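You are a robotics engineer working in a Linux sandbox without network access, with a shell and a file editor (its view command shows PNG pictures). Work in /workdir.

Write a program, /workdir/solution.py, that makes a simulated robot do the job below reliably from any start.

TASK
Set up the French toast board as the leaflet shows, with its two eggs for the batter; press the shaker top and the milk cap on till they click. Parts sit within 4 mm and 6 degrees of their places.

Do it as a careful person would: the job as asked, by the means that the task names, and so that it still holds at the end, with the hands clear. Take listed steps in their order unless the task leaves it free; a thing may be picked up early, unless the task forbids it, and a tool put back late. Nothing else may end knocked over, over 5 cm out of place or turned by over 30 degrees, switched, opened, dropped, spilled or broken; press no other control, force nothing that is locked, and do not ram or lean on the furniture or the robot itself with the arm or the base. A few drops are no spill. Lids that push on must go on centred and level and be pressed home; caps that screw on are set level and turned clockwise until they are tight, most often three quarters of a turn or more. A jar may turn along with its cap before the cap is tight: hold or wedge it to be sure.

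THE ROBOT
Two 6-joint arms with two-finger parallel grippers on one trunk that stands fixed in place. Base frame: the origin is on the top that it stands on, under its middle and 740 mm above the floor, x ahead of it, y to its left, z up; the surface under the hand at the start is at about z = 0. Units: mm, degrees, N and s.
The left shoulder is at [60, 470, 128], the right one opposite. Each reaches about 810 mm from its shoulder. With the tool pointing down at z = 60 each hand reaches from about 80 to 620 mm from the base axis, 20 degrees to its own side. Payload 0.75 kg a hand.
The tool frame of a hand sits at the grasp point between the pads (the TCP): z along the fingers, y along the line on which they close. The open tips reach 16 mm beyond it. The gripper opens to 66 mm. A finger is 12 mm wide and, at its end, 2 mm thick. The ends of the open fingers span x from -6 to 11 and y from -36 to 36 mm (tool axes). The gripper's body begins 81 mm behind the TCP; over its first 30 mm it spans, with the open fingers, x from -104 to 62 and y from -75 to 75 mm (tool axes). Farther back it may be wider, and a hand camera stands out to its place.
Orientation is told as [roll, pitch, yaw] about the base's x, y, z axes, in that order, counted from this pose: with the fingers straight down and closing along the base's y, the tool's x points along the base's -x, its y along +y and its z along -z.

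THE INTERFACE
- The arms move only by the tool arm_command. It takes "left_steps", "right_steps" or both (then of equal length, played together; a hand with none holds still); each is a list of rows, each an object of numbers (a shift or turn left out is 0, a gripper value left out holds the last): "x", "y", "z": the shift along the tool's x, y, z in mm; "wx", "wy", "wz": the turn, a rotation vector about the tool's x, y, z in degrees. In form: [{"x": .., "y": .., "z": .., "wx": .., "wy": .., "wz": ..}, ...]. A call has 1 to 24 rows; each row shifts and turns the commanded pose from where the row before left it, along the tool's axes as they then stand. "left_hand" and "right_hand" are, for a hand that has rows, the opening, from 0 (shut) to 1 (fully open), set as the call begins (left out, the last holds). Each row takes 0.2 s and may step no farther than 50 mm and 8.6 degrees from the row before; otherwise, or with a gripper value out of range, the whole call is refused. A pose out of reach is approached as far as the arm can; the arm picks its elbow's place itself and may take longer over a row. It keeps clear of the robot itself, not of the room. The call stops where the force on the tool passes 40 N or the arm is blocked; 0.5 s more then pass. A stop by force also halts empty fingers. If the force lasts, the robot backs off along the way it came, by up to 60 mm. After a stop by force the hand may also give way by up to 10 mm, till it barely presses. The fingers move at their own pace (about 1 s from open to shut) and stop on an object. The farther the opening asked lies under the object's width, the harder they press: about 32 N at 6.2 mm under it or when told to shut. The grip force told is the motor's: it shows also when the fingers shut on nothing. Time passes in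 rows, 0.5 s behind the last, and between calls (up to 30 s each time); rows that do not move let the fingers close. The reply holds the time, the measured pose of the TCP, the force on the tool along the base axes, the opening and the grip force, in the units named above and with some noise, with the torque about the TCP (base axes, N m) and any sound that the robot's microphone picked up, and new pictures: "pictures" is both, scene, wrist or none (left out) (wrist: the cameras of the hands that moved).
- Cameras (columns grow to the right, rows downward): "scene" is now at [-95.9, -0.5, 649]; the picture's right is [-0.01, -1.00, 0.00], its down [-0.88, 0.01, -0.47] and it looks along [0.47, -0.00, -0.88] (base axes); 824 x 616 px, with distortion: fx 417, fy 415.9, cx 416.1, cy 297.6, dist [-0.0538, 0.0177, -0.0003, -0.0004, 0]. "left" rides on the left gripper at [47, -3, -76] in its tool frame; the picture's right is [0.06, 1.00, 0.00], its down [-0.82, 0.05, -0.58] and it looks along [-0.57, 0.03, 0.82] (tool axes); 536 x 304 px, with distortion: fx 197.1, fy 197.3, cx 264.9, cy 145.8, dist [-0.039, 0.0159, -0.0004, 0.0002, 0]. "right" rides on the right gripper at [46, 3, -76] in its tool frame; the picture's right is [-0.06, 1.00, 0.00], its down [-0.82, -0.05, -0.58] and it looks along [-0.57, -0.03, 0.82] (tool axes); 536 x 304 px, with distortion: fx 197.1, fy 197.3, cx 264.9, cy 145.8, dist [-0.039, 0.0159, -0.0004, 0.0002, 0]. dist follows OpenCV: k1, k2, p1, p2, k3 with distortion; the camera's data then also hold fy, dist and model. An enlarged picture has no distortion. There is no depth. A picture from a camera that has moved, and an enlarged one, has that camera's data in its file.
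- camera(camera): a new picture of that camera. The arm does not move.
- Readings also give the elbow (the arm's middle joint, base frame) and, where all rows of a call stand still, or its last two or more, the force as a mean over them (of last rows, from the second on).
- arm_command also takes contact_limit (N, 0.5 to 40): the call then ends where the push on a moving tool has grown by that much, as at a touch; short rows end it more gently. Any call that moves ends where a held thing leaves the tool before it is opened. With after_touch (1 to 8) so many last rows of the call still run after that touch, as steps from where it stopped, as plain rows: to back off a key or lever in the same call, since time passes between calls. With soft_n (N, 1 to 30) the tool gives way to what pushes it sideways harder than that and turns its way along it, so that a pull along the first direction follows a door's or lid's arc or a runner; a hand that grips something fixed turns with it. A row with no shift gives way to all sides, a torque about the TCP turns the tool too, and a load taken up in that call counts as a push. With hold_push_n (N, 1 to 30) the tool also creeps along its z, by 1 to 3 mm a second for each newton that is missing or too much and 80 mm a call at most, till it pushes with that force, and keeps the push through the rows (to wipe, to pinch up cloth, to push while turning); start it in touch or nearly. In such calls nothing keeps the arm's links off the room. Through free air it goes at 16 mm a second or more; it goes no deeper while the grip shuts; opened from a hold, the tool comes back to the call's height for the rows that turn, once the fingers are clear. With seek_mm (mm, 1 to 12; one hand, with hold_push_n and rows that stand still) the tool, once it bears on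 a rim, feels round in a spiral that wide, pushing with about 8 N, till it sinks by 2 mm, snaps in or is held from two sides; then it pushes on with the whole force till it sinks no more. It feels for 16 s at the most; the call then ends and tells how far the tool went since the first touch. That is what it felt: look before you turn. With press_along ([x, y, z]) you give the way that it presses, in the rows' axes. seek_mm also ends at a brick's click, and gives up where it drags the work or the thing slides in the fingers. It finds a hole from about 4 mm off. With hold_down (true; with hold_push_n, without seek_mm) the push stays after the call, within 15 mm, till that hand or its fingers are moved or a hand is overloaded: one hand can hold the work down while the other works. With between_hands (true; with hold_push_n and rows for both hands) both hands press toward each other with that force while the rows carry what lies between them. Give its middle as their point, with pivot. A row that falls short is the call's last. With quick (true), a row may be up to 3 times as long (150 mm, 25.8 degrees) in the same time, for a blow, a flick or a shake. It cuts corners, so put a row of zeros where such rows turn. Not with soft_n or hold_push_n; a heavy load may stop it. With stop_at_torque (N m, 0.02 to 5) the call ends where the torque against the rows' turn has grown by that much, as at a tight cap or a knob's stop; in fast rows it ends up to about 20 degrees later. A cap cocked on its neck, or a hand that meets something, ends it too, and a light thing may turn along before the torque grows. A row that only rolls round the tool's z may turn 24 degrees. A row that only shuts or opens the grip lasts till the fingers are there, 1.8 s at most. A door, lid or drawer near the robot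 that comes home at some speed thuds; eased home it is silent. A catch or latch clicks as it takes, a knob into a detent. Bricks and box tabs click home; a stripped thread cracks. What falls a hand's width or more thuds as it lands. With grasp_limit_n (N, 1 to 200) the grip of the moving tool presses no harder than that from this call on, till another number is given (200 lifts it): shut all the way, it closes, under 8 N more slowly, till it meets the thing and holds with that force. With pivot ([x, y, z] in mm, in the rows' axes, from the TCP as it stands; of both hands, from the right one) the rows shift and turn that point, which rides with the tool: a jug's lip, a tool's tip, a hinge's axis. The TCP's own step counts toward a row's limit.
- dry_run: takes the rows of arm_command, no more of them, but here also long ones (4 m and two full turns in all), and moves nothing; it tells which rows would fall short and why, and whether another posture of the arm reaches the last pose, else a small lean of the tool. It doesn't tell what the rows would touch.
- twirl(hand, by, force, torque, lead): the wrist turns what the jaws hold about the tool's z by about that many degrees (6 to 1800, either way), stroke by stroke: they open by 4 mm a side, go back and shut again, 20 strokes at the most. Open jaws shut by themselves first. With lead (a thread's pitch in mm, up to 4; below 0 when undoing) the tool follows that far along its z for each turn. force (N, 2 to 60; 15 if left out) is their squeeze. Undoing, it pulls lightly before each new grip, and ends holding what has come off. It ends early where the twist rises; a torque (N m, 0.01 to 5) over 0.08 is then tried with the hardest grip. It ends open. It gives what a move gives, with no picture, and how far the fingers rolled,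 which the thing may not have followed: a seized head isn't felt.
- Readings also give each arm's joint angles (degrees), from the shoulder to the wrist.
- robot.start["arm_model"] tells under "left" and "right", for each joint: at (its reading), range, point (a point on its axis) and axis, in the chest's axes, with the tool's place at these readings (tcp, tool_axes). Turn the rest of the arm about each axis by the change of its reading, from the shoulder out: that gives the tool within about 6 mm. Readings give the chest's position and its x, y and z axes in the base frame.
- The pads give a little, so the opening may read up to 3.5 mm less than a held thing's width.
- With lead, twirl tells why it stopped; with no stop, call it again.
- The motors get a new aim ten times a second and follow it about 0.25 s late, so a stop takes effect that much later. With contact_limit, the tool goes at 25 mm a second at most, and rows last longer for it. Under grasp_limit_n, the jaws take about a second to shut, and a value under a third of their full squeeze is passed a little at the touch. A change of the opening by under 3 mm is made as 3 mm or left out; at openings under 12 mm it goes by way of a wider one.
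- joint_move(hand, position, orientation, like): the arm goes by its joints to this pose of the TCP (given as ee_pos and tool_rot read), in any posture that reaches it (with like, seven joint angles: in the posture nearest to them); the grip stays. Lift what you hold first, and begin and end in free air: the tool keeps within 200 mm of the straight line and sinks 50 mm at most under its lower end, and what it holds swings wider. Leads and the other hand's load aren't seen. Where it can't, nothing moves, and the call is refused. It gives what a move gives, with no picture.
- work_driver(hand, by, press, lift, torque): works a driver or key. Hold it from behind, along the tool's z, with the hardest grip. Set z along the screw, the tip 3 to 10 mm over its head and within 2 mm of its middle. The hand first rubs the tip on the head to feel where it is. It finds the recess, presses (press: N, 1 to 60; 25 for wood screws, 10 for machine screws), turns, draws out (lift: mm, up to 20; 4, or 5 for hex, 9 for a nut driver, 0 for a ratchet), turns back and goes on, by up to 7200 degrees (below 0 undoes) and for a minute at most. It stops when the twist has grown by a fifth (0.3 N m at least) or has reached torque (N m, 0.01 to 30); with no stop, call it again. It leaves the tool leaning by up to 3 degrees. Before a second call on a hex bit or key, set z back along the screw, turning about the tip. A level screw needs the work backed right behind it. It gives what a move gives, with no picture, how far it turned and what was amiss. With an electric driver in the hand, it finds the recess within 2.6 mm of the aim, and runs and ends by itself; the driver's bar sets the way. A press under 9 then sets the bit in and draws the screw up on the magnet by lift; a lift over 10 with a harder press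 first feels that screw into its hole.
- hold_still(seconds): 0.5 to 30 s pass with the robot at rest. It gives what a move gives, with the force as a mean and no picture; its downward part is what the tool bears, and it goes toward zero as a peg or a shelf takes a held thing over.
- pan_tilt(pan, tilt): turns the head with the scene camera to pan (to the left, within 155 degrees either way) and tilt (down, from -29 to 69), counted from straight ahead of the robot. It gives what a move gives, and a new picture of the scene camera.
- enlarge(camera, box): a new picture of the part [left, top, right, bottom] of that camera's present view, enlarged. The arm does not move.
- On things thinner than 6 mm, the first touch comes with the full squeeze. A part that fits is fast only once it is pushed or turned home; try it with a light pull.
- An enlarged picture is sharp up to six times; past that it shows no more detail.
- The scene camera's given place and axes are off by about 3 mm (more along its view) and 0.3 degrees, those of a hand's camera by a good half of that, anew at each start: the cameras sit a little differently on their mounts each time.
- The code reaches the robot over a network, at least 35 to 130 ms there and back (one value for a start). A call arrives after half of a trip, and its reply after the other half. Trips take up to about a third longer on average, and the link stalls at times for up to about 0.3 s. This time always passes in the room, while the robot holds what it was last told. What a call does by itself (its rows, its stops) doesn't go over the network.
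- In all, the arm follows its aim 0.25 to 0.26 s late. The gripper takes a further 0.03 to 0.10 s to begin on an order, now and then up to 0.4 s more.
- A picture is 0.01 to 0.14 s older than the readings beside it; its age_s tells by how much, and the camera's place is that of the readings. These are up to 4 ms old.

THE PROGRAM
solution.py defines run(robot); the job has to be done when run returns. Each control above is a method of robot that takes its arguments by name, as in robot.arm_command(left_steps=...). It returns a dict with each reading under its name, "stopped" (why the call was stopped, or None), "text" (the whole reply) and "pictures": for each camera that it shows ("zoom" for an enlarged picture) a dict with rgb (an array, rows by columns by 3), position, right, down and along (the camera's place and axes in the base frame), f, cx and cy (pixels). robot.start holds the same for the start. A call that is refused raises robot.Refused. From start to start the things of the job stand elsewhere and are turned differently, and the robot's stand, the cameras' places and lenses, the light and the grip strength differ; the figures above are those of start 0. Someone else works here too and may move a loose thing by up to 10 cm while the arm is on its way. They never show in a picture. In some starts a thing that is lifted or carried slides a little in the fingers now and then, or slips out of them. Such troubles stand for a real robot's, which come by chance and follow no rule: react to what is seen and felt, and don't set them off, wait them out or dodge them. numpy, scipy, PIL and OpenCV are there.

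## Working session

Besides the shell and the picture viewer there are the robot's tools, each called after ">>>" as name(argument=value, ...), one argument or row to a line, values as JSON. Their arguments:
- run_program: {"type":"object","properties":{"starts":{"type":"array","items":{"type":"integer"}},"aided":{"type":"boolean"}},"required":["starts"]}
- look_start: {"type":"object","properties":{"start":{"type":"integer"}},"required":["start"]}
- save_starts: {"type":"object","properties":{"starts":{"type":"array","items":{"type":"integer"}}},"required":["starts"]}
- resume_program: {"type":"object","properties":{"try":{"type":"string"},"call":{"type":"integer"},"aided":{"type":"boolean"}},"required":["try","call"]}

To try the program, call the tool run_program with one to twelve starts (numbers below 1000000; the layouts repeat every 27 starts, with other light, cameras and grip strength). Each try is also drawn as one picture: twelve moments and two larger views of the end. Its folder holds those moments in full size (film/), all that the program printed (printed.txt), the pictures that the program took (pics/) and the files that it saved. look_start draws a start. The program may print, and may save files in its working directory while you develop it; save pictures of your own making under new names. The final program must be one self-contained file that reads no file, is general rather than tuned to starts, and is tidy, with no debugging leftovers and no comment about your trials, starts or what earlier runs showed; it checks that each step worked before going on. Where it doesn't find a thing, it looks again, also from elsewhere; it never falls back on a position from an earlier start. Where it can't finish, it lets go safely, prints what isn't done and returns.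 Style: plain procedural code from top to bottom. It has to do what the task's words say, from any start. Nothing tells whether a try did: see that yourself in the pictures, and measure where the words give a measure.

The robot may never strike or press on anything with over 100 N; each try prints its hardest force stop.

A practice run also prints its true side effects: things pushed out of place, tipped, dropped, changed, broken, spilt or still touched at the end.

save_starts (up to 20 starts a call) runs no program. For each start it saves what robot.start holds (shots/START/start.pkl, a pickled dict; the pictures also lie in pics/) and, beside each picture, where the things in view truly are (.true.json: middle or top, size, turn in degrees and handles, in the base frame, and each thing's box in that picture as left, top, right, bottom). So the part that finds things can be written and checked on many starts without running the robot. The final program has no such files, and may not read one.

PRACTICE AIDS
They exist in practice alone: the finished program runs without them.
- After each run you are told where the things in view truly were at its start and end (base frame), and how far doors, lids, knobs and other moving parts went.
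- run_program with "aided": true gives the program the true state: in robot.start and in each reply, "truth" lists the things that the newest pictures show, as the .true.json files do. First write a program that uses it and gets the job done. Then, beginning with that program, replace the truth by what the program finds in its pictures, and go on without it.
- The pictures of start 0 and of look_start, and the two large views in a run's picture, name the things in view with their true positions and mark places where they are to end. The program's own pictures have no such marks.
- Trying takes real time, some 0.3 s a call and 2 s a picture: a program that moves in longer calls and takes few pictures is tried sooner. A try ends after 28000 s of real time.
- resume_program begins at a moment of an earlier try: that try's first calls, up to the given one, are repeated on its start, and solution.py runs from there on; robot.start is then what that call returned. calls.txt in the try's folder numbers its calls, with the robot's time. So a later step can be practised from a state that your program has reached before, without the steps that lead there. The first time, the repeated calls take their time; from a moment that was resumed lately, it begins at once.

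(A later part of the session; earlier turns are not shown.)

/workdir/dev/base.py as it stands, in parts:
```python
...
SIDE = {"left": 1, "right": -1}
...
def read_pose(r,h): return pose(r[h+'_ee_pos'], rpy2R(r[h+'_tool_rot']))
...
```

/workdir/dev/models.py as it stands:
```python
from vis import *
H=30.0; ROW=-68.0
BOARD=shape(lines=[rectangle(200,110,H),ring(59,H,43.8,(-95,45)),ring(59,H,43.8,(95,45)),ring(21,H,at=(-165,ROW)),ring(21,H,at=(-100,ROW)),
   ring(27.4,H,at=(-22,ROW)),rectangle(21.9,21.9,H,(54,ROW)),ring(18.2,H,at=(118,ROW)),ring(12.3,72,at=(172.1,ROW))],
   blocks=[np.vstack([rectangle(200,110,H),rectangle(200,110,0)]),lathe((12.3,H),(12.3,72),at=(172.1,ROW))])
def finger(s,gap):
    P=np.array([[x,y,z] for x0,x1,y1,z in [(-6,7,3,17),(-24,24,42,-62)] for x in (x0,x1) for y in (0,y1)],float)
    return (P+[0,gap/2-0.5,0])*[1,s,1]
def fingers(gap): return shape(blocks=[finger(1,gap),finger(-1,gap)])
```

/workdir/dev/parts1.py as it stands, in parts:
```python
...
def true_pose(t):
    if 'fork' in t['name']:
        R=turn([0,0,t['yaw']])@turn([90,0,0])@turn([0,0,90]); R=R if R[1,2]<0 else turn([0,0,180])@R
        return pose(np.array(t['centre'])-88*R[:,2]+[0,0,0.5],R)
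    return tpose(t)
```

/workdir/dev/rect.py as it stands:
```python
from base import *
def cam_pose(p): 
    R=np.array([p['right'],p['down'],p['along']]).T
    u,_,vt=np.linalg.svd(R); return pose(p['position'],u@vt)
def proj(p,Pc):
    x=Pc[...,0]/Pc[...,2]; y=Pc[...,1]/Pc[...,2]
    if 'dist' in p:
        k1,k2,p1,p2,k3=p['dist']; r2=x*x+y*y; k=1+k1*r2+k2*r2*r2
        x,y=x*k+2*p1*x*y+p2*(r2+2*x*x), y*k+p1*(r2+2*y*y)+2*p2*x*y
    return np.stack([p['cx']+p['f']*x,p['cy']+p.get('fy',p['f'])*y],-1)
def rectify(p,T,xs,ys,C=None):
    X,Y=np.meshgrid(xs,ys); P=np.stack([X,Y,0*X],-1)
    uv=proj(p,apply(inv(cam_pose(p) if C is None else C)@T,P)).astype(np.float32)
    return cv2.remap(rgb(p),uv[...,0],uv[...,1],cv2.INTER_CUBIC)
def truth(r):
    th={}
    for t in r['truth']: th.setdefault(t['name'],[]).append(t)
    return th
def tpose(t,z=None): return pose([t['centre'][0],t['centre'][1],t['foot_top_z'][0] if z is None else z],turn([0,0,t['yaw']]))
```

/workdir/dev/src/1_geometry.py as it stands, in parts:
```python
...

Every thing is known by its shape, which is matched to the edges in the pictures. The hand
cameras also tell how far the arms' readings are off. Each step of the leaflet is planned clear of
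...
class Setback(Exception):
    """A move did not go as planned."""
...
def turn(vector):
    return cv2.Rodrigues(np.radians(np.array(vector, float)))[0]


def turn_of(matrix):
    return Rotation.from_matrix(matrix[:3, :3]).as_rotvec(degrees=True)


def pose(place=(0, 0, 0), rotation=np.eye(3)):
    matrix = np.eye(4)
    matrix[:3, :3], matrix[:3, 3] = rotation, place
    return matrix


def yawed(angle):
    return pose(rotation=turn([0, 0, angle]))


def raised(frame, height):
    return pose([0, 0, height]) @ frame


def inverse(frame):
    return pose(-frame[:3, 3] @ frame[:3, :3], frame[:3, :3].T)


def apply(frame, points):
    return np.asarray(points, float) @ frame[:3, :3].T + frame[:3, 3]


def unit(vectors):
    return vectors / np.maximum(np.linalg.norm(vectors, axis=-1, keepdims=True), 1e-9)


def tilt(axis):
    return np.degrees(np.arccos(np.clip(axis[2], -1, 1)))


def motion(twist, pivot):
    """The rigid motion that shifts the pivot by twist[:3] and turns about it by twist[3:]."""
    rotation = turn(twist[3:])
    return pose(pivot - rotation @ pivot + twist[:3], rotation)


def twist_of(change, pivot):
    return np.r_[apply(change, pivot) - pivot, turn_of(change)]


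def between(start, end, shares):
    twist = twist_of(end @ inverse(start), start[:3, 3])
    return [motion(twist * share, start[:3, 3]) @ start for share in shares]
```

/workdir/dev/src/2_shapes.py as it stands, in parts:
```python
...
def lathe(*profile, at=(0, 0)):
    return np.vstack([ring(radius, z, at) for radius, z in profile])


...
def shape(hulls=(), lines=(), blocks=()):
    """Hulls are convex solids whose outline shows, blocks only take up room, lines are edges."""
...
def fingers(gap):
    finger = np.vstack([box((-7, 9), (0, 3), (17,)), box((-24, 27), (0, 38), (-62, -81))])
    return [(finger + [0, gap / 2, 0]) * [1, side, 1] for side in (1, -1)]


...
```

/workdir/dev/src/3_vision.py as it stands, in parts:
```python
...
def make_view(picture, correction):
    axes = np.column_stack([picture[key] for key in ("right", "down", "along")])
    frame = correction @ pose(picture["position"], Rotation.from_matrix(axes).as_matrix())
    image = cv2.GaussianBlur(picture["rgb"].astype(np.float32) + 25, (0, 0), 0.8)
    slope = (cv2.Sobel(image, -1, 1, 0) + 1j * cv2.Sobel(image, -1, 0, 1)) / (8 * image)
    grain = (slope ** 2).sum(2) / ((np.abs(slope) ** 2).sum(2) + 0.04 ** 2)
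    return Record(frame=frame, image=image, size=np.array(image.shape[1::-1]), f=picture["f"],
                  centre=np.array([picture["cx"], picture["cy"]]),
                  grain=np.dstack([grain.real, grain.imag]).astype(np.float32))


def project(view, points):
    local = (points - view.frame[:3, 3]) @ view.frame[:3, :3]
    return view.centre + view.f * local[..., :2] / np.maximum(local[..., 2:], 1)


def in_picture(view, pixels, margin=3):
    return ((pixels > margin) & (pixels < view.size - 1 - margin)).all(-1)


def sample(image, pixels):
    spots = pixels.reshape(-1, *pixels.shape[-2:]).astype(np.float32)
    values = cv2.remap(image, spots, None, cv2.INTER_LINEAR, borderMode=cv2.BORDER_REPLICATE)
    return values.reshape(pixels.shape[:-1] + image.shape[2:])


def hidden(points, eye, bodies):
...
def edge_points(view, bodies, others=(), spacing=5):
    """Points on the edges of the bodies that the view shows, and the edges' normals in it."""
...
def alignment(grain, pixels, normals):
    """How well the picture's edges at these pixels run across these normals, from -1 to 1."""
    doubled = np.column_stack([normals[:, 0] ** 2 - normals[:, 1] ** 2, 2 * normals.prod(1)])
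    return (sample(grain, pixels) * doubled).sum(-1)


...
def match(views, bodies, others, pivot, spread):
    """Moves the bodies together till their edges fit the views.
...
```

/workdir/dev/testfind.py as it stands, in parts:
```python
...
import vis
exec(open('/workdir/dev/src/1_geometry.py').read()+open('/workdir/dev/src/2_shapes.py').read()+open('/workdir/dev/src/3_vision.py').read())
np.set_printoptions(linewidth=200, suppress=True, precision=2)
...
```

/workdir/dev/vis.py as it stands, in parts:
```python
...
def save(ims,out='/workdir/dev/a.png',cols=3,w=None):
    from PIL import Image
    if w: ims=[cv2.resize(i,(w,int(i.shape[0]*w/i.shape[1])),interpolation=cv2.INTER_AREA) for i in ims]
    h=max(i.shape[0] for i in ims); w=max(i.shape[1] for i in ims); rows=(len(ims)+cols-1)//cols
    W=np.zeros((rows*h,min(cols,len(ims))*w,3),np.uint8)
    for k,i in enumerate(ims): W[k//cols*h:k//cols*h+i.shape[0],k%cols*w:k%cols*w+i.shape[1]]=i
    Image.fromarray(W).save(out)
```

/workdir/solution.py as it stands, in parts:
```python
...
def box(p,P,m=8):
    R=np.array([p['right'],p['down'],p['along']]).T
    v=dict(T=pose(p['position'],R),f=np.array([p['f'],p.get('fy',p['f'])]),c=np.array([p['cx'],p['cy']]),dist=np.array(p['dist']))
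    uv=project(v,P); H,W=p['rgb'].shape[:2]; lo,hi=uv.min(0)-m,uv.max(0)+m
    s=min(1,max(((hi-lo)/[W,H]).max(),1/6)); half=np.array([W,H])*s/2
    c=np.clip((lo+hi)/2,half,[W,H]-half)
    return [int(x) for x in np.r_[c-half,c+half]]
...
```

```bash
cd /workdir/dev/src; cat > 4_kinds.py <<'EOF'
# The kinds of things, and the ways a hand can hold them

DOWN = np.diag([-1.0, 1.0, -1.0])
UPRIGHT, LYING = np.eye(3), turn([0, 90, 0])

# Bounds on log(red / green), log(blue / green) and log(green), less those of the table
WOOD = [(-0.1, 0.3), (-0.5, 0.15), (-0.6, 0.5)]
SLATE = [(-0.4, -0.1), (0.15, 0.5), (-0.6, 0.6)]
GREEN = [(-9, -0.6), (-9, -0.3), (-9, 9)]
RED = [(0.7, 9), (-9, 9), (-9, 9)]
BLUE = [(-9, -0.55), (0.55, 9), (-9, 9)]
BROWN = [(0.2, 0.7), (-0.8, 0), (-1.5, -0.2)]
WHITE = [(-0.25, 0.03), (0.08, 0.35), (-0.25, 9)]
BLACK = [(-0.4, 0.2), (-0.1, 0.5), (-9, -0.6)]
STEEL = [(-0.3, 0.05), (0.08, 0.4), (-0.9, 0.9)]


def grips_at(site, slants, depth):
    """Tool poses that close along the site's y, with the site `depth` beyond the TCP."""
    return [site @ pose(rotation=turn([0, slant, 0]) @ turn([0, 0, roll])) @ pose([0, 0, -depth])
            for slant in slants for roll in (0, 180)]


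def round_grips(height, slants, depth):
    return [grip for angle in range(0, 360, 15)
            for grip in grips_at(pose([0, 0, height], turn([0, 0, angle]) @ DOWN), slants, depth)]


def rim_grips():
    grips = []
    for k in (*range(7, 24, 2), *range(37, 54, 2)):
        across = unit(np.cross(TUB_RIM[k + 1] - TUB_RIM[k - 1], TUB_RIM[k] - TUB_FOOT[k]))
        down = unit(across * across[2] - [0, 0, 1])
        site = pose(TUB_RIM[k] + 12 * down, np.column_stack([np.cross(across, down), across, down]))
        grips += grips_at(site, (-45, -30, -15, 0, 15, 30, 45), 4)
    return grips


def kind(form, mark, colour, period, grips=(), width=0, squeeze=200, spins=True, rests=((UPRIGHT, 0),)):
    """The mark is a point on the thing's axis that shows its colour; the thing looks the same
    after a turn by its period (0: any turn); it spins if it fits its place at any turn; rests are
    the attitudes it can lie in, each with the height of its foot."""
    return Record(form=form, mark=np.array([0, 0, mark], float), colour=np.array(colour), period=period,
                  grips=grips, width=width, squeeze=squeeze, spins=spins, rests=rests)


SLANTS = (0, 15, 30, 42, 54)
KINDS = {
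    "board": kind(BOARD, 30, WOOD, 360),
    "tray": kind(TRAY, 4, SLATE, 180),
    "tub": kind(TUB, 35, GREEN, 180, rim_grips(), 12, spins=False),
    "vanilla": kind(VANILLA, 83, RED, 180, round_grips(81, SLANTS, 6), 22),
    "cap": kind(CAP, 10, BLUE, 0, round_grips(8.5, SLANTS, 10), 41),
    "shaker": kind(SHAKER, 72, BROWN, 90, round_grips(75.5, SLANTS, 10), 34, spins=False),
    "milk": kind(MILK, 90, WHITE, 180, round_grips(104, SLANTS, 6), 35),
    "egg": kind(EGG, 32, WHITE, 0, round_grips(26, SLANTS, 8), 44, squeeze=9),
    "fork": kind(FORK, 45, BLACK, 180, round_grips(66, (42, 50, 58), 8), 20,
                 rests=((LYING, 14), (LYING, 7.3))),
    "top": kind(TOP, 15, STEEL, 0, round_grips(10, SLANTS, 9), 40),
}


EOF
cat > 5_arms.py <<'EOF'
# The arms. Joints are waist, shoulder, elbow, forearm roll, wrist pitch and wrist roll.

LIMITS = np.array([[-170, 170], [-95, 66], [14, 165], [-165, 165], [12, 120], [-168, 168]])
DEAD_BAND = np.array([0.24, 0.45, 0.35, 0.1, 0.1, 0.3])
# Spread of the joints' offsets, the arm's stand and the camera's mount, and its growth per look
ERROR_SPREAD = np.array([1.5, 0.8, 0.8, 3, 2, 2, 4, 4, 1, 0.1, 0.1, 0.4, 1.2, 1.2, 1.2, 0.2, 0.2, 0.2])
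ERROR_DRIFT = np.array([0.05, 0.08, 0.08, 0.1, 0.1, 0.1, 0.4, 0.4, 0.4, *[0] * 9])
STAND = shape(blocks=[lathe((112, 0), (112, 24)), lathe((68, 0), (68, 165))])
UPPER_ARM = shape(blocks=[box((-22, 22), (-30, 30), (120, 320)), box((-22, 85), (-35, 35), (275, 325))])
FOREARM = shape(blocks=[box((-25, 25), (-30, 30), (0, 320))])


def make_arm(name, side, park):
    return Record(name=name, side=side, shoulder=np.array([60, 470 * side, 128]), park=pose(park, DOWN),
                  errors=np.zeros(18), covariance=np.diag(ERROR_SPREAD ** 2), way=np.zeros(6),
                  sag=np.array([0, -0.7, -0.6, 0, 0, 0]), held=None)


def links(arm, joints):
    """The frames of upper arm, forearm and tool at these joint readings."""
    upper = pose(arm.shoulder, turn([0, 0, -arm.side * joints[0]]) @ turn([0, joints[1], 0]))
    fore = upper @ pose([59.55, 0, 300], turn([0, joints[2], 0]))
    wrist = turn([0, 0, -arm.side * joints[3]]) @ turn([0, joints[4], 0]) @ turn([0, 0, -arm.side * joints[5]])
    return upper, fore, fore @ pose([0, 0, 300], wrist) @ pose([0, 0, 199.7])


def solve(arm, tool):
    """The joint readings at which the tool reads as this pose, or the nearest to it."""
    x, y, z = tool[:3, 3] - 199.7 * tool[:3, 2] - arm.shoulder
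    bend = np.arccos(np.clip((x * x + y * y + z * z - 305.85 ** 2 - 300 ** 2) / (600 * 305.85), -1, 1))
    lean = np.arctan2(np.hypot(x, y), z) - np.arctan2(300 * np.sin(bend), 305.85 + 300 * np.cos(bend))
    waist, lean, bend = np.degrees([np.arctan2(y, x), lean, bend])
    wrist = (turn([0, 0, waist]) @ turn([0, lean + bend, 0])).T @ tool[:3, :3]
    forearm, roll = np.degrees(np.arctan2([wrist[1, 2], wrist[2, 1]], [wrist[0, 2], -wrist[2, 0]]))
    return np.array([-arm.side * waist, lean - 11.23, bend + 11.23,
                     -arm.side * forearm, tilt(wrist[:, 2]), -arm.side * roll])


def true_tool(arm, joints, errors):
    return motion(errors[6:12], arm.shoulder) @ links(arm, joints + errors[:6])[2]


def tool_pose(arm):
    return true_tool(arm, arm.joints, arm.errors)


def joints_for(arm, tool):
    """The joint readings at which the tool truly has this pose."""
    return solve(arm, inverse(motion(arm.errors[6:12], arm.shoulder)) @ tool) - arm.errors[:6]


def camera_correction(arm, errors):
    mount = motion(errors[12:], np.array([47, 0, -76]))
    return true_tool(arm, arm.joints, errors) @ mount @ inverse(links(arm, arm.joints)[2])


def arm_bodies(arm):
    upper, fore, _ = links(arm, arm.joints + arm.errors[:6])
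    return [(STAND, pose(arm.shoulder * [1, 1, 0])), (UPPER_ARM, upper), (FOREARM, fore),
            (shape(blocks=fingers(arm.gap) + GRIPPER_BODY), tool_pose(arm))]


def read(job, reply):
    for arm in job.arms:
        rotation = Rotation.from_euler("xyz", reply[f"{arm.name}_tool_rot"], degrees=True).as_matrix()
        arm.joints = solve(arm, pose(reply[f"{arm.name}_ee_pos"], rotation @ DOWN))
        arm.gap = reply[f"{arm.name}_finger_gap"]
    return reply


def aim_for(arm, joints, before):
    """The command that brings the joints here, allowing for their sag and friction."""
    arm.way = np.where(np.abs(joints - before) > 0.02, np.sign(joints - before), arm.way)
    return joints + arm.sag + DEAD_BAND * arm.way


def arrive(job, arm, aim, reply):
    read(job, reply)
    if reply["stopped"]:
        arm.aim = arm.joints + arm.sag
        raise Setback(f"the {arm.name} arm was stopped: {reply['stopped']}")
    arm.aim, arm.sag = aim, aim - arm.joints - DEAD_BAND * arm.way
    return reply


def swing(job, arm, joints):
    """Goes by the joints."""
    aim = aim_for(arm, joints, arm.joints)
    tool = links(arm, aim)[2]
    angles = Rotation.from_matrix(tool[:3, :3] @ DOWN).as_euler("xyz", degrees=True)
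    arrive(job, arm, aim, job.robot.joint_move(hand=arm.name, position=tool[:3, 3].tolist(),
                                               orientation=angles.tolist(), like=np.insert(aim, 2, 0).tolist()))


def follow(job, arm, path, **options):
    """Leads the tool through these true poses."""
    for first in range(0, len(path), 20):
        rows, before, command = [], arm.joints, links(arm, arm.aim)[2]
        for tool in path[first:first + 20]:
            joints = joints_for(arm, tool)
            aim = aim_for(arm, joints, before)
            step = twist_of(inverse(command) @ links(arm, aim)[2], np.zeros(3))
            rows.append(dict(zip(("x", "y", "z", "wx", "wy", "wz"), step.tolist())))
            before, command = joints, links(arm, aim)[2]
        reply = arrive(job, arm, aim, job.robot.arm_command(**{f"{arm.name}_steps": rows}, **options))
    return reply


def straight(start, end, stride=18):
    twist = twist_of(end @ inverse(start), start[:3, 3])
    count = int(max(np.linalg.norm(twist[:3]) / stride, np.linalg.norm(twist[3:]) / 3.5)) + 2
    return between(start, end, (1 - np.cos(np.pi * np.arange(1, count + 1) / count)) / 2)


def glide(job, arm, tool, stride=18, **options):
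    return follow(job, arm, straight(tool_pose(arm), tool, stride), **options)


def settle(job, arm, tool, tolerance):
    for _ in range(6):
        miss = twist_of(tool @ inverse(tool_pose(arm)), tool[:3, 3])
        if np.linalg.norm(miss[:3]) < tolerance and np.linalg.norm(miss[3:]) < 1:
            return
        follow(job, arm, [tool])


def set_fingers(job, arm, gap, squeeze=200):
    return read(job, job.robot.arm_command(**{f"{arm.name}_steps": [{}] * 7, f"{arm.name}_hand": gap / 66},
                                           grasp_limit_n=squeeze))


EOF
cat > 6_look.py <<'EOF'
# Finding things

def body(thing):
    return thing.kind.form, thing.pose


def known_bodies(job, but=None):
    return [body(thing) for thing in job.things if thing.pose is not None and thing is not but]


def robot_bodies(job):
    return [part for arm in job.arms for part in arm_bodies(arm)]


def scene_picture(job, points):
    """An enlarged picture of the scene camera that takes in these points."""
    whole = job.whole
    local = (points - whole["position"]) @ np.column_stack([whole["right"], whole["down"], whole["along"]])
    flat = local[:, :2] / local[:, 2:]
    pixels = flat * (1 + whole["dist"][0] * (flat ** 2).sum(1, keepdims=True)) * whole["f"] + [whole["cx"], whole["cy"]]
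    size = np.array(whole["rgb"].shape[1::-1])
    half = size * np.clip(((np.ptp(pixels, axis=0) + 24) / size).max(), 1 / 6, 1) / 2
    middle = np.clip((pixels.min(0) + pixels.max(0)) / 2, half, size - half)
    return job.robot.enlarge(camera="scene", box=[int(x) for x in (*middle - half, *middle + half)])["pictures"]["zoom"]


def scene_view(job, points):
    return make_view(scene_picture(job, points), job.level)


def hand_picture(job, arm):
    read(job, job.robot.hold_still(seconds=0.5))
    return job.robot.enlarge(camera=arm.name, box=[48, 0, 488, 250])["pictures"]["zoom"]


def calibrate(job, arm, picture, but=None):
    """Corrects the arm's errors by where its camera sees the known things, and gives that view."""
    correction, pivot = camera_correction(arm, arm.errors), tool_pose(arm)[:3, 3]
    view = make_view(picture, correction)
    rates = np.column_stack([100 * twist_of(correction @ inverse(camera_correction(arm, arm.errors + nudge)), pivot)
                             for nudge in np.eye(18) / 100])
    root = np.linalg.cholesky(arm.covariance + np.diag(ERROR_DRIFT ** 2))
    others = arm_bodies(arm)[3:] + ([body(but)] if but and but.pose is not None else [])
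    fit = match([view], known_bodies(job, but), others, pivot, rates @ root)
    if fit.share > 0.45 and fit.count > 40:
        arm.errors = arm.errors + root @ fit.amounts
        arm.covariance = root @ fit.covariance @ root.T
        view.frame = camera_correction(arm, arm.errors) @ inverse(correction) @ view.frame
    view.fit = fit
    return view


def refine(job, thing, guess, views, shift, lift, lean, spin):
    """Fits the thing to the views near the guessed pose, within about these mm and degrees."""
    spread = np.diag([shift, shift, lift, lean, lean, spin])
    fit = match(views, [(thing.kind.form, guess)], known_bodies(job, thing) + robot_bodies(job),
                apply(guess, thing.kind.mark), spread)
    if fit.share < 0.6 or fit.count < 40:
        return False
    thing.pose = fit.change @ guess
    return True


def guesses(job, thing, view, region):
    """Poses in the region where the view shows the thing's colour and outline, with their scores."""
    sort = thing.kind
    size = np.ptp(sort.form.points, axis=0).max()
    step, turn_step = (8, 3) if size > 200 else (3, 1000 / size if size > 150 else 15)
    tone = (np.log(view.image - 10) - job.table_tone) @ np.array([[1, 0, 0], [-1, -1, 1], [0, 1, 0]])
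    coloured = ((tone > sort.colour[:, 0]) & (tone < sort.colour[:, 1])).all(2).astype(np.float32)
    pixel = view.f / 750
    coloured = cv2.blur(coloured, (int(step * step * pixel) + 1,) * 2)
    grain = cv2.GaussianBlur(view.grain, (0, 0), step * pixel / 2.5)
    grid = box(*(np.arange(low, high, step) for low, high in zip(region.min(0)[:2], region.max(0)[:2])), (0,))
    grounds = [body(other) for other in job.things if other.pose is not None and not other.kind.grips]
    grid[:, 2] = height_at(relief(grounds), grid)
    found = []
    for attitude, foot in sort.rests:
        spots = grid + [0, 0, foot + (attitude @ sort.mark)[2]]
        pixels = project(view, spots)
        spots = spots[in_picture(view, pixels) & (sample(coloured, pixels[:len(pixels)].reshape(-1, 1, 2)[:32000]).ravel() > 0.2)]
        spots = spots[~hidden(spots, view.frame[:3, 3], known_bodies(job) + robot_bodies(job))]
        patches = spots[:, :2] // (40 * step) @ [1000, 1]
        yaws = np.arange(0, (sort.period or 1) if attitude is UPRIGHT else 360, turn_step)
        for patch in np.unique(patches):
            group = spots[patches == patch]
            middle, trials = group.mean(0), []
            for yaw in yaws:
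                frame = pose(middle, turn([0, 0, yaw]) @ attitude) @ pose(-sort.mark)
                points, normals = edge_points(view, [(sort.form, frame)], spacing=2 * step * pixel)
                if len(points) >= 10:
                    scores = alignment(grain, project(view, points + (group - middle)[:, None]), normals).sum(1)
                    trials.append((scores.max() / (len(points) + 5), pose(group[scores.argmax()] - middle) @ frame))
            found += sorted(trials, key=lambda trial: -trial[0])[:1]
    return found


REGIONS = [box((40, 600), ys, (0, 60)) for ys in ((100, 620), (-320, 320), (-620, -100))]


def search(job, things):
    """Looks all over the table for these things; those that it doesn't find have no pose."""
    views = [scene_view(job, region) for region in REGIONS]
    table = np.vstack([sample(view.image, project(view, box(range(100, 500, 10), range(y, y + 340, 10), (0,))))
                       for view, y in zip(views, (170, -170, -510))])
    job.table_tone = np.log(np.median(table, axis=0) - 10)
    for thing in things:
        thing.pose = None
    for thing in things:
        found = [guess for view, region in zip(views, REGIONS) for guess in guesses(job, thing, view, region)]
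        for _, guess in sorted(found, key=lambda guess: -guess[0])[:6]:
            view = scene_view(job, apply(guess, thing.kind.form.points))
            if thing is job.board:
                if refine(job, thing, guess, [view], 5, 3, 0.4, 1.5):
                    level = pose([*thing.pose[:2, 3], 0]) @ yawed(heading(thing.pose)) @ inverse(thing.pose)
                    job.level, thing.pose = level @ job.level, level @ thing.pose
                    for view in views:
                        view.frame = level @ view.frame
                    break
            elif refine(job, thing, guess, [view], 4, 0.5, 0.2, 6 if thing.kind.grips else 1.5):
                break


def heading(frame):
    return np.degrees(np.arctan2(frame[1, 0], frame[0, 0]))


EOF
cat > 7_plan.py <<'EOF'
# Keeping clear. The room is a map of heights, and hands come and go from above.

CELL, CORNER, MAP_SIZE = 2.5, np.array([-400, -900]), np.array([520, 720])
MARGINS = (2.5, 7.5, 15)
# The mast of the scene camera, and the room behind and beside the work that the arms stay out of
KEEP_OUT = shape(blocks=[lathe((48, 0), (48, 45), at=(45, 0)), box((-200, 75), (-32, 32), (0, 900)),
                         np.vstack([box((505, 880), (-270, 270), (0,)), box((690, 880), (-270, 270), (280,))]),
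                         box((-390, 880), (-890, -597), (0, 900))])


def cells(points):
    return np.clip(np.round((points[..., :2] - CORNER) / CELL).astype(int), 0, MAP_SIZE - 1)


def height_at(heights, points):
    return heights[tuple(cells(points).T)]


def relief(bodies):
    heights = np.zeros(MAP_SIZE, np.float32)
    for form, frame in bodies:
        for solid in form.solids:
            corners = cells(apply(frame, solid.points))
            window = tuple(slice(low, high + 1) for low, high in zip(corners.min(0), corners.max(0)))
            spots = np.moveaxis(np.mgrid[window], 0, -1) * CELL + CORNER
            planes = solid.planes @ inverse(frame)
            upward = planes[:, 2] > 0
            levels = -(spots @ planes[:, :2].T + planes[:, 3]) / np.where(upward, planes[:, 2] + 1e-6, planes[:, 2] - 1e-6)
            top, bottom = levels[..., upward].min(-1), levels[..., ~upward].max(-1)
            heights[window] = np.maximum(heights[window], np.where(top > bottom, top, 0))
    return heights


def obstacles(job, but=None):
    """Height maps of all but this thing, widened by each of the margins."""
    stands = [arm_bodies(arm)[0] for arm in job.arms]
    heights = relief(known_bodies(job, but) + stands + [(KEEP_OUT, np.eye(4))])
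    sizes = [2 * round(margin / CELL) + 1 for margin in MARGINS]
    return [cv2.dilate(heights, cv2.getStructuringElement(cv2.MORPH_ELLIPSE, (size, size))) for size in sizes]


def wire(solids, spacing):
    """Points spread over the edges of these convex sets of points."""
    points = []
    for corners in solids:
        for a, b, _ in corners[ConvexHull(corners).simplices][:, [[0, 1, 2], [1, 2, 0], [2, 0, 1]]].reshape(-1, 3, 3):
            points.append(np.linspace(a, b, int(np.linalg.norm(b - a) / spacing * 2) + 2))
    points = np.vstack(points)
    return points[np.unique(points // spacing, axis=0, return_index=True)[1]]


BODY_WIRE = wire(GRIPPER_BODY, 10)
LINK_WIRES = [wire([solid.points for solid in link.solids], 25) for link in (UPPER_ARM, FOREARM)]


def hand_wire(gap):
    return np.vstack([*fingers(gap), wire(fingers(gap), 4)])


def within_limits(joints):
    return ((joints > LIMITS[:, 0]) & (joints < LIMITS[:, 1])).all()


def room_at(arm, joints, cloud, maps, above):
    """By how many of the margins the arm keeps clear, with the cloud this far above things."""
    if not within_limits(joints):
        return 0
    upper, fore, _ = links(arm, joints + arm.errors[:6])
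    tool = true_tool(arm, joints, arm.errors)
    points = np.vstack([apply(tool, cloud) - [0, 0, above], apply(tool, BODY_WIRE) - [0, 0, above + 5],
                        apply(upper, LINK_WIRES[0]), apply(fore, LINK_WIRES[1])])
    at = tuple(cells(points).T)
    return sum((heights[at] < points[:, 2]).all() for heights in maps)


def strain(arm, tool, cloud, maps):
    """How awkward it is to come straight down to this tool pose; infinite if it can't be done."""
    joints = joints_for(arm, tool)
    room = room_at(arm, joints, cloud, maps, 0.5)
    if not room or not room_at(arm, joints_for(arm, raised(tool, 60)), cloud, maps, 0.5):
        return np.inf
    spare = np.minimum(joints - LIMITS[:, 0], LIMITS[:, 1] - joints)
    return (tilt(-tool[:3, 2]) / 40) ** 2 + (3, 1, 0)[room - 1] + np.exp(-spare / 15).sum() * 2


def way_in(arm, tool, cloud, maps):
    """A pose above this one between which and its park the arm can swing, or None."""
    park = joints_for(arm, arm.park)
    for height in range(50, 200, 20):
        above = raised(tool, height)
        path = np.linspace(park, joints_for(arm, above), 20)
        if all(room_at(arm, joints, cloud, maps, 25) >= (2 if k > 18 else 1) for k, joints in enumerate(path)):
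            return above
    return None


def way_across(arm, start, end, cloud, maps):
    """Poses above the start and the end between which the load can go straight, or None."""
    for lift, drop in sorted(product(range(30, 200, 20), repeat=2), key=sum):
        ends = raised(start, lift), raised(end, drop)
        path = np.array([joints_for(arm, tool) for tool in between(*ends, np.linspace(0, 1, 40))])
        if np.abs(np.diff(path, axis=0)).max() < 12 and all(
                room_at(arm, joints, cloud, maps, 18) >= 2 for joints in path):
            return ends
    return None


def plan_move(job, thing, seat):
    """The arm, grip and ways that bring the thing to its seat most easily and best turned."""
    sort = thing.kind
    maps, all_maps = obstacles(job, thing), obstacles(job)
    gap = min(sort.width + 20, 66)
    cloud = hand_wire(gap)
    yaws = range(0, 360, 15 if sort.spins else sort.period)
    options = []
    for arm in job.arms:
        strains = {}
        for grip in sort.grips:
            first = strain(arm, thing.pose @ grip, cloud, maps)
            for yaw in yaws if first < np.inf else ():
                end = seat.pose @ yawed(yaw) @ grip
                key = end.round(1).tobytes()
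                if key not in strains:
                    strains[key] = strain(arm, end, cloud, maps)
                wrong = min(yaw % sort.period, -yaw % sort.period) if sort.period else 0
                swept = np.linalg.norm(turn_of(end @ inverse(thing.pose @ grip)))
                options.append((first + strains[key] + swept / 200 + (wrong > 0) * 6 + wrong / 5, arm, grip, yaw))
    load = wire([solid.points for solid in sort.form.solids] + [sort.form.points], 8)
    for cost, arm, grip, yaw in sorted(options, key=lambda option: option[0])[:60]:
        if cost == np.inf:
            break
        start, goal = thing.pose @ grip, seat.pose @ yawed(yaw)
        come = way_in(arm, start, cloud, all_maps)
        leave = way_in(arm, goal @ grip, cloud, [np.maximum(heights, relief([(sort.form, goal)])) for heights in maps])
        across = come is not None and leave is not None and way_across(
            arm, start, goal @ grip, np.vstack([cloud, apply(inverse(grip), load)]), maps)
        if across:
            return Record(arm=arm, grip=grip, gap=gap, goal=goal, come=come, across=across, leave=leave, cost=cost, yaw=yaw)
    return None


EOF
cat > ../testplan.py <<'EOF'
import sys,pickle,json,glob,time
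sys.path.insert(0,'/workdir/dev')
from parts1 import true_pose
exec(''.join(open(f).read() for f in sorted(glob.glob('/workdir/dev/src/[1-7]_*.py'))))
np.set_printoptions(linewidth=200, suppress=True, precision=2)
NAMES={'station board':'board','egg tray':'tray','milk and spice tray':'tray','dipping tub':'tub','vanilla bottle':'vanilla','milk bottle cap':'cap','square cinnamon shaker':'shaker','small milk bottle':'milk','white egg':'egg','beating fork':'fork','shaker top':'top'}
def layout(s):
    tr=json.load(open(glob.glob(f'/workdir/shots/{s}/pics/*scene.true.json')[0])); tr=tr if isinstance(tr,list) else tr['things']
    job=Record(arms=[make_arm('left',1,[200,560,260]),make_arm('right',-1,[250,-480,300])])
    job.things=[Record(name=NAMES[t['name']],kind=KINDS[NAMES[t['name']]],pose=true_pose(t)) for t in tr if t['name'] in NAMES]
    for a in job.arms: a.joints=joints_for(a,a.park); a.gap=66
    return job
if __name__=='__main__':
  for s in eval(sys.argv[1]):
    job=layout(s); B=job.things[0].pose; by=lambda n:[t for t in job.things if t.name==n]; t0=time.time()
    steps=[]
    for n,ats in (('tub',OVALS),('egg',EGG_HOLES)):
        ps=[B@pose([*a,16]) for a in ats]; th=by(n)
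        if sum(((t.pose-p)[:2,3]**2).sum() for t,p in zip(th,ps))>sum(((t.pose-p)[:2,3]**2).sum() for t,p in zip(th[::-1],ps)): th=th[::-1]
        steps+=list(zip(th,ps))
    for n,a,z in (('milk',MILK_HOLE,16),('cap',MILK_HOLE,117),('shaker',SQUARE_HOLE,16),('top',SQUARE_HOLE,85),('vanilla',VANILLA_HOLE,16),('fork',TUBE,30)): steps.append((by(n)[0],B@pose([*a,z])))
    line=[]
    for t,p in steps:
        for rep in range(3):
            pl=plan_move(job,t,Record(pose=p))
            if pl is None: line.append(t.name[:4]+':NONE'); break
            line.append(f"{t.name[:4]}:{pl.arm.name[0]}{tilt(-(t.pose@pl.grip)[:3,2]):.0f}/{pl.cost:.0f}"); t.pose=pl.goal
            if not t.kind.period or pl.yaw%t.kind.period==0: break
        t.pose=p
    print(s,round(heading(B)),*line,round(time.time()-t0),flush=True)
EOF
cd ..; export OMP_NUM_THREADS=1; timeout 550 python testplan.py "[9,0,4,18]"
```

```text
9 -94 tub:l14/1 tub:r15/1 egg:l0/1 egg:l15/1 milk:r15/1 cap:NONE shak:r0/0 top:r0/3 vani:r0/0 fork:NONE 5
0 -172 tub:l15/1 tub:r16/1 egg:l0/1 egg:l15/1 milk:r30/2 cap:NONE shak:r30/2 top:NONE vani:r15/2 fork:l40/17 fork:l42/4 7
4 -9 tub:l18/1 tub:r34/4 egg:l15/2 egg:l0/2 milk:r15/1 cap:r0/2 shak:r15/1 top:r0/3 vani:r15/2 fork:l40/26 fork:r42/4 6
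18 96 tub:r18/1 tub:l14/1 egg:l15/2 egg:l15/2 milk:r15/1 cap:NONE shak:NONE top:NONE vani:NONE fork:l40/5 17
```

```bash
cd /workdir/dev; cat > diag.py <<'EOF'
from testplan import *
import testplan as tp
def why(arm,tool,cloud,maps):
    out=[]
    for T in (tool,raised(tool,60)):
        q=joints_for(arm,T)
        if not within_limits(q): return 'lim%d%s'%(np.flatnonzero((q<=LIMITS[:,0])|(q>=LIMITS[:,1]))[0],'h' if T is not tool else '')
        upper,fore,_=links(arm,q)
        for n,P in (('fing',apply(T,cloud)-[0,0,.5]),('body',apply(T,BODY_WIRE)-[0,0,5.5]),('upper',apply(upper,LINK_WIRES[0])),('fore',apply(fore,LINK_WIRES[1]))):
            if (height_at(maps[0],P)>=P[:,2]).any(): return n+('h' if T is not tool else '')
    return 'ok'
from collections import Counter
for s,name,at,z in eval(sys.argv[1]):
    job=layout(s); t=[t for t in job.things if t.name==name][0]; seat=job.things[0].pose@pose([*at,z]); maps=obstacles(job,t); cloud=hand_wire(min(66,t.kind.width+20))
    print(s,name,t.pose[:3,3],seat[:3,3])
    for arm in job.arms:
        print('  ',arm.name,'pick',dict(Counter(why(arm,t.pose@g,cloud,maps) for g in t.kind.grips)))
        print('  ',arm.name,'place',dict(Counter(why(arm,seat@g,cloud,maps) for g in t.kind.grips)))
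        ok=[g for g in t.kind.grips if why(arm,t.pose@g,cloud,maps)=='ok']
        print('    way_in',sum(way_in(arm,t.pose@g,cloud,obstacles(job)) is not None for g in ok[:10]),'of',len(ok[:10]))
EOF
python diag.py "[(9,'cap',MILK_HOLE,117),(9,'fork',TUBE,30),(0,'cap',MILK_HOLE,117),(18,'shaker',SQUARE_HOLE,16),(18,'cap',MILK_HOLE,117)]"
```

```text
9 cap [  76. -302.    0.] [275.7   16.69 117.  ]
   left pick {'lim1': 240}
   left place {'ok': 163, 'lim2h': 13, 'lim2': 28, 'lim1': 18, 'lim5': 6, 'lim4': 6, 'body': 4, 'lim4h': 2}
    way_in 0 of 0
   right pick {'upper': 40, 'body': 4, 'fing': 138, 'lim5': 22, 'lim2': 34, 'lim0': 2}
   right place {'ok': 138, 'lim2h': 16, 'lim2': 50, 'lim1': 20, 'lim5': 6, 'fore': 2, 'body': 4, 'lim5h': 2, 'lim4': 2}
    way_in 0 of 0
9 fork [282.67 436.67  18.5 ] [ 262.15 -177.04   30.  ]
   left pick {'fing': 80, 'ok': 4, 'lim5': 4, 'lim1': 34, 'lim4': 22}
   left place {'lim1': 102, 'lim2h': 2, 'ok': 33, 'lim5h': 1, 'lim4': 2, 'fore': 4}
    way_in 4 of 4
   right pick {'lim1': 144}
   right place {'ok': 88, 'body': 14, 'lim4h': 13, 'lim4': 16, 'lim5': 5, 'upperh': 6, 'lim3': 2}
    way_in 0 of 0
0 cap [ 284. -321.    4.] [310.32 118.4  117.  ]
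   left pick {'lim1': 240}
   left place {'ok': 189, 'lim4h': 16, 'lim4': 20, 'lim5': 9, 'lim1': 6}
    way_in 0 of 0
   right pick {'fing': 207, 'ok': 6, 'lim2': 8, 'lim5': 15, 'body': 2, 'lim4': 2}
   right place {'lim2': 138, 'lim2h': 8, 'ok': 39, 'lim5': 3, 'lim1': 52}
    way_in 6 of 6
18 shaker [ 326. -290.    4.] [278.98 146.81  16.  ]
   left pick {'lim1': 240}
   left place {'ok': 204, 'lim5': 10, 'lim4': 12, 'lim3': 2, 'lim4h': 12}
    way_in 0 of 0
   right pick {'ok': 149, 'fing': 53, 'body': 11, 'lim5': 15, 'upperh': 8, 'lim4': 2, 'lim3': 2}
   right place {'lim2': 104, 'lim1': 92, 'ok': 32, 'fore': 2, 'lim2h': 6, 'lim5': 2, 'lim4': 2}
    way_in 10 of 10
18 cap [ 134. -314.    0.] [286.93  71.23 117.  ]
   left pick {'lim1': 240}
   left place {'ok': 181, 'lim5': 8, 'lim4': 20, 'lim5h': 1, 'lim4h': 10, 'lim1': 12, 'lim2': 8}
    way_in 0 of 0
   right pick {'lim5': 22, 'upperh': 42, 'fing': 132, 'lim2': 40, 'body': 4}
   right place {'lim2': 116, 'lim1': 40, 'lim2h': 14, 'fore': 2, 'ok': 63, 'lim5': 3, 'lim4': 2}
    way_in 0 of 0
```

```bash
cd /workdir/dev; rm -f a.png; python - <<'EOF'
from vis import *
ims=[]
for h in SIDE:
  for side in (1,-1):
    acc=[]
    for s in range(40):
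        st=pickle.load(open(f'../shots/{s}/start.pkl','rb')); v=make_view(st['pictures'][h]); M=read_pose(st,h)
        X,Z=np.meshgrid(np.arange(-25,25,0.125),np.arange(-35,25,0.125))
        im=sample(v['rgb'].astype(np.float32),project(v,apply(M,np.stack([X,0*X+side*33,Z],-1)))); acc.append(im)
    im=(255*(np.median(acc,0)/255)**0.6).astype(np.uint8)
    for x in range(-20,25,5): cv2.line(im,(int((x+25)*8),0),(int((x+25)*8),480),(0,255,255) if x==0 else (90,90,160),1)
    for z in range(-30,25,5): cv2.line(im,(0,int((z+35)*8)),(400,int((z+35)*8)),(0,255,255) if z==0 else (90,90,160),1)
    ims.append(im)
save(ims,cols=4)
EOF
```

```text
(no output)
```

View /workdir/dev/a.png

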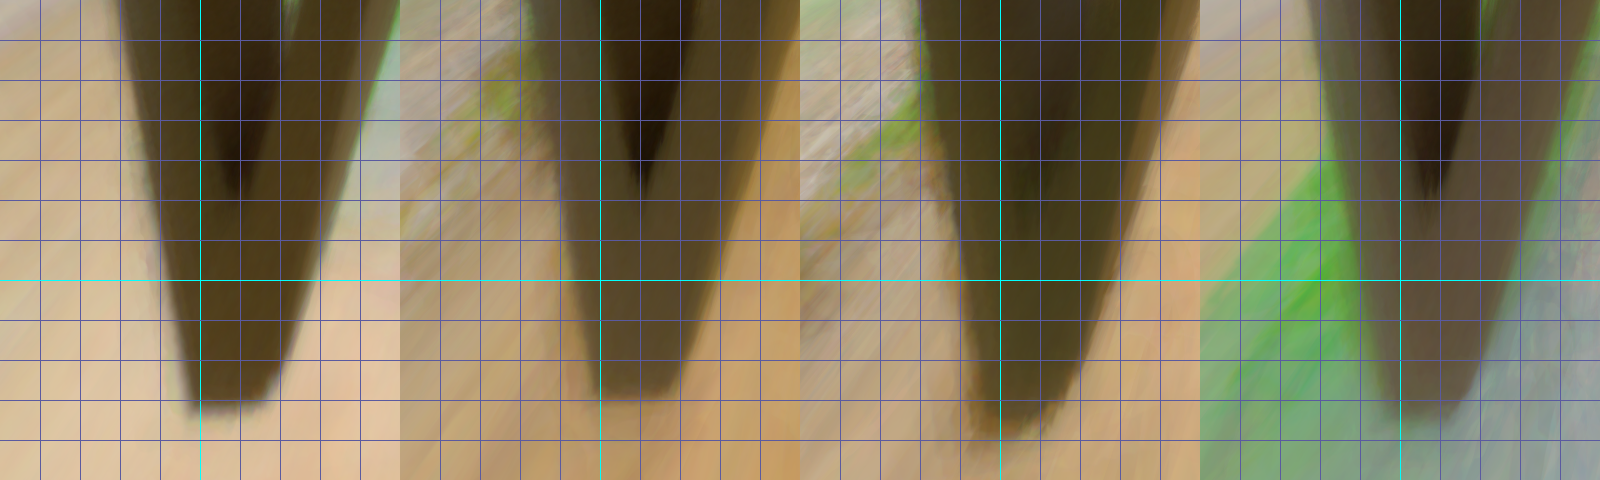

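```bash
cd /workdir/dev/src; python - <<'EOF'
s=open('4_kinds.py').read()
a=s.index('def grips_at'); b=s.index('def rim_grips')
s=s[:a]+'''def grips_at(site, slants, below):
    """Tool poses that close along the site's y, with the fingertips this far along its z."""
    grips = []
    for slant, roll in product(slants, (0, 180)):
        angle = np.radians(abs(slant))
        pad = [2, 0, 16.5 - (below - 7 * np.sin(angle)) / np.cos(angle)]
        grips.append(site @ pose(rotation=turn([0, slant, 0]) @ turn([0, 0, roll])) @ inverse(pose(pad)))
    return grips


def round_grips(height, slants, below):
    return [grip for angle in range(0, 360, 15)
            for grip in grips_at(pose([0, 0, height], turn([0, 0, angle]) @ DOWN), slants, below)]


'''+s[b:]
s=s.replace("45), 4)","45), 11)").replace("round_grips(81, SLANTS, 6)","round_grips(82, SLANTS, 10)").replace("round_grips(8.5, SLANTS, 10)","round_grips(10, SLANTS, 8)").replace("round_grips(75.5, SLANTS, 10)","round_grips(76, SLANTS, 6.5)").replace("round_grips(104, SLANTS, 6)","round_grips(106, SLANTS, 12)").replace("round_grips(26, SLANTS, 8)","round_grips(26, SLANTS, 8.5)").replace("(42, 50, 58), 8), 20","(42, 50, 58), 7), 14").replace("round_grips(10, SLANTS, 9)","round_grips(12, SLANTS, 8.5)")
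open('4_kinds.py','w').write(s)
s=open('2_shapes.py').read()
s=s.replace("box((-7, 9), (0, 3), (17,)), box((-24, 27), (0, 38), (-62, -81))","box((-5, 9), (0, 3), (16.5,)), box((-22, 30), (0, 38), (-62, -81))")
open('2_shapes.py','w').write(s)
EOF
cd ..; export OMP_NUM_THREADS=1; (timeout 550 python testplan.py "range(0,14)" > /tmp/p1.txt &  timeout 550 python testplan.py "range(14,27)" > /tmp/p2.txt; wait); cat /tmp/p1.txt /tmp/p2.txt
```

```text
0 -172 tub:l15/1 tub:r15/1 egg:l0/1 egg:l15/1 milk:r30/2 cap:r30/4 shak:r30/2 top:r30/4 vani:r15/2 fork:l40/4 6
1 -97 tub:l14/1 tub:r15/1 egg:l0/1 egg:l15/1 milk:r15/1 cap:r30/5 shak:r0/1 top:r15/3 vani:r0/0 fork:l40/7 5
2 172 tub:r14/1 tub:l14/1 egg:l15/2 egg:l15/1 milk:r15/1 cap:r15/3 shak:r0/1 top:r0/2 vani:r0/1 fork:l40/4 5
3 -91 tub:l14/1 tub:r16/1 egg:l0/1 egg:l15/1 milk:r15/1 cap:r15/2 shak:r0/0 top:r15/2 vani:r0/0 fork:l40/4 5
4 -9 tub:l18/1 tub:r34/4 egg:l15/2 egg:l15/1 milk:r15/1 cap:r15/2 shak:r15/1 top:r15/3 vani:r15/1 fork:l40/4 5
5 178 tub:r15/1 tub:l15/1 egg:l15/1 egg:l15/1 milk:r30/2 cap:r30/4 shak:r15/1 top:r30/4 vani:r15/2 fork:l40/4 8
6 -89 tub:l15/1 tub:r15/1 egg:l0/1 egg:l15/1 milk:r15/1 cap:r15/3 shak:r0/1 top:r0/2 vani:r0/0 fork:l40/5 6
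7 -4 tub:l15/1 tub:r15/2 egg:l15/2 egg:l0/2 milk:r0/1 cap:r0/2 shak:r0/1 top:r15/2 vani:r0/1 fork:l42/5 6
8 -179 tub:l47/5 tub:r15/1 egg:l30/3 egg:l15/2 milk:r0/1 cap:r30/8 shak:r0/0 top:r0/2 vani:r0/1 fork:l42/5 5
9 -94 tub:l14/1 tub:r15/1 egg:l0/1 egg:l15/1 milk:r15/1 cap:r15/3 shak:r0/0 top:r0/3 vani:r0/0 fork:l40/4 7
10 -95 tub:l14/1 tub:r15/1 egg:l0/1 egg:l15/1 milk:r15/1 cap:r15/3 shak:r0/1 top:r0/2 vani:r0/0 fork:l40/4 6
11 -90 tub:l14/1 tub:r18/1 egg:l0/1 egg:l15/1 milk:r15/1 cap:r15/3 shak:r0/1 top:r0/2 vani:r0/1 fork:l40/4 8
12 -155 tub:l18/1 tub:r15/1 egg:l0/1 egg:l15/1 milk:r30/2 cap:r30/4 shak:r15/1 top:r15/3 vani:r15/2 fork:l40/4 12
13 -91 tub:l16/1 tub:r15/1 egg:l15/1 egg:l15/1 milk:r30/2 cap:r30/5 shak:r15/1 top:r15/3 vani:r0/1 fork:l40/4 6
14 -92 tub:l14/1 tub:r15/1 egg:l0/1 egg:l15/1 milk:r15/1 cap:r15/3 shak:r0/0 top:r0/2 vani:r0/0 fork:l40/4 5
15 -158 tub:l15/2 tub:r15/1 egg:l15/1 egg:l15/1 milk:r0/1 cap:r15/2 shak:r0/1 top:r0/2 vani:r0/1 fork:l40/4 5
16 -15 tub:l18/1 tub:r22/2 egg:l15/2 egg:l15/1 milk:r15/1 cap:r15/3 shak:r15/1 top:NONE vani:r15/1 fork:l40/5 7
17 -93 tub:l14/1 tub:r15/1 egg:l0/1 egg:l15/1 milk:r15/1 cap:r15/3 shak:r0/0 top:r0/2 vani:r0/0 fork:l42/6 5
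18 96 tub:r16/1 tub:l14/1 egg:l15/2 egg:l15/1 milk:r15/1 cap:r30/3 shak:r42/6 top:r30/4 vani:r54/9 fork:l42/4 10
19 -90 tub:l14/1 tub:r15/1 egg:l15/1 egg:l0/2 milk:r15/1 cap:r15/3 shak:r0/1 top:NONE vani:r0/0 fork:l40/5 27
20 0 tub:l14/1 tub:r15/2 egg:NONE egg:NONE milk:r0/1 cap:r15/2 shak:r0/0 top:r30/4 vani:r0/1 fork:NONE 5
21 -90 tub:l14/1 tub:r15/1 egg:l0/1 egg:l15/1 milk:r15/1 cap:r15/3 shak:r0/0 top:r0/2 vani:r0/0 fork:l40/4 6
22 -91 tub:l14/1 tub:r15/1 egg:l0/1 egg:l15/1 milk:r15/1 cap:r15/3 shak:r0/0 top:r15/2 vani:r0/0 fork:l40/4 5
23 -85 tub:l14/1 tub:r15/1 egg:l0/1 egg:l15/1 milk:r15/1 cap:r15/3 shak:r0/0 top:r0/2 vani:r0/0 fork:l40/5 6
24 -94 tub:l15/1 tub:r15/1 egg:l0/1 egg:l15/1 milk:r15/1 cap:r15/3 shak:r0/1 top:r15/3 vani:r0/0 fork:l40/4 6
25 172 tub:r15/1 tub:l14/1 egg:l15/1 egg:l15/1 milk:r30/2 cap:l30/3 shak:r30/2 top:r15/4 vani:r30/3 fork:l40/4 6
26 -91 tub:l15/1 tub:r15/1 egg:l15/1 egg:l15/1 milk:r15/1 cap:r15/3 shak:r0/1 top:r0/3 vani:r0/0 fork:l40/4 6
```

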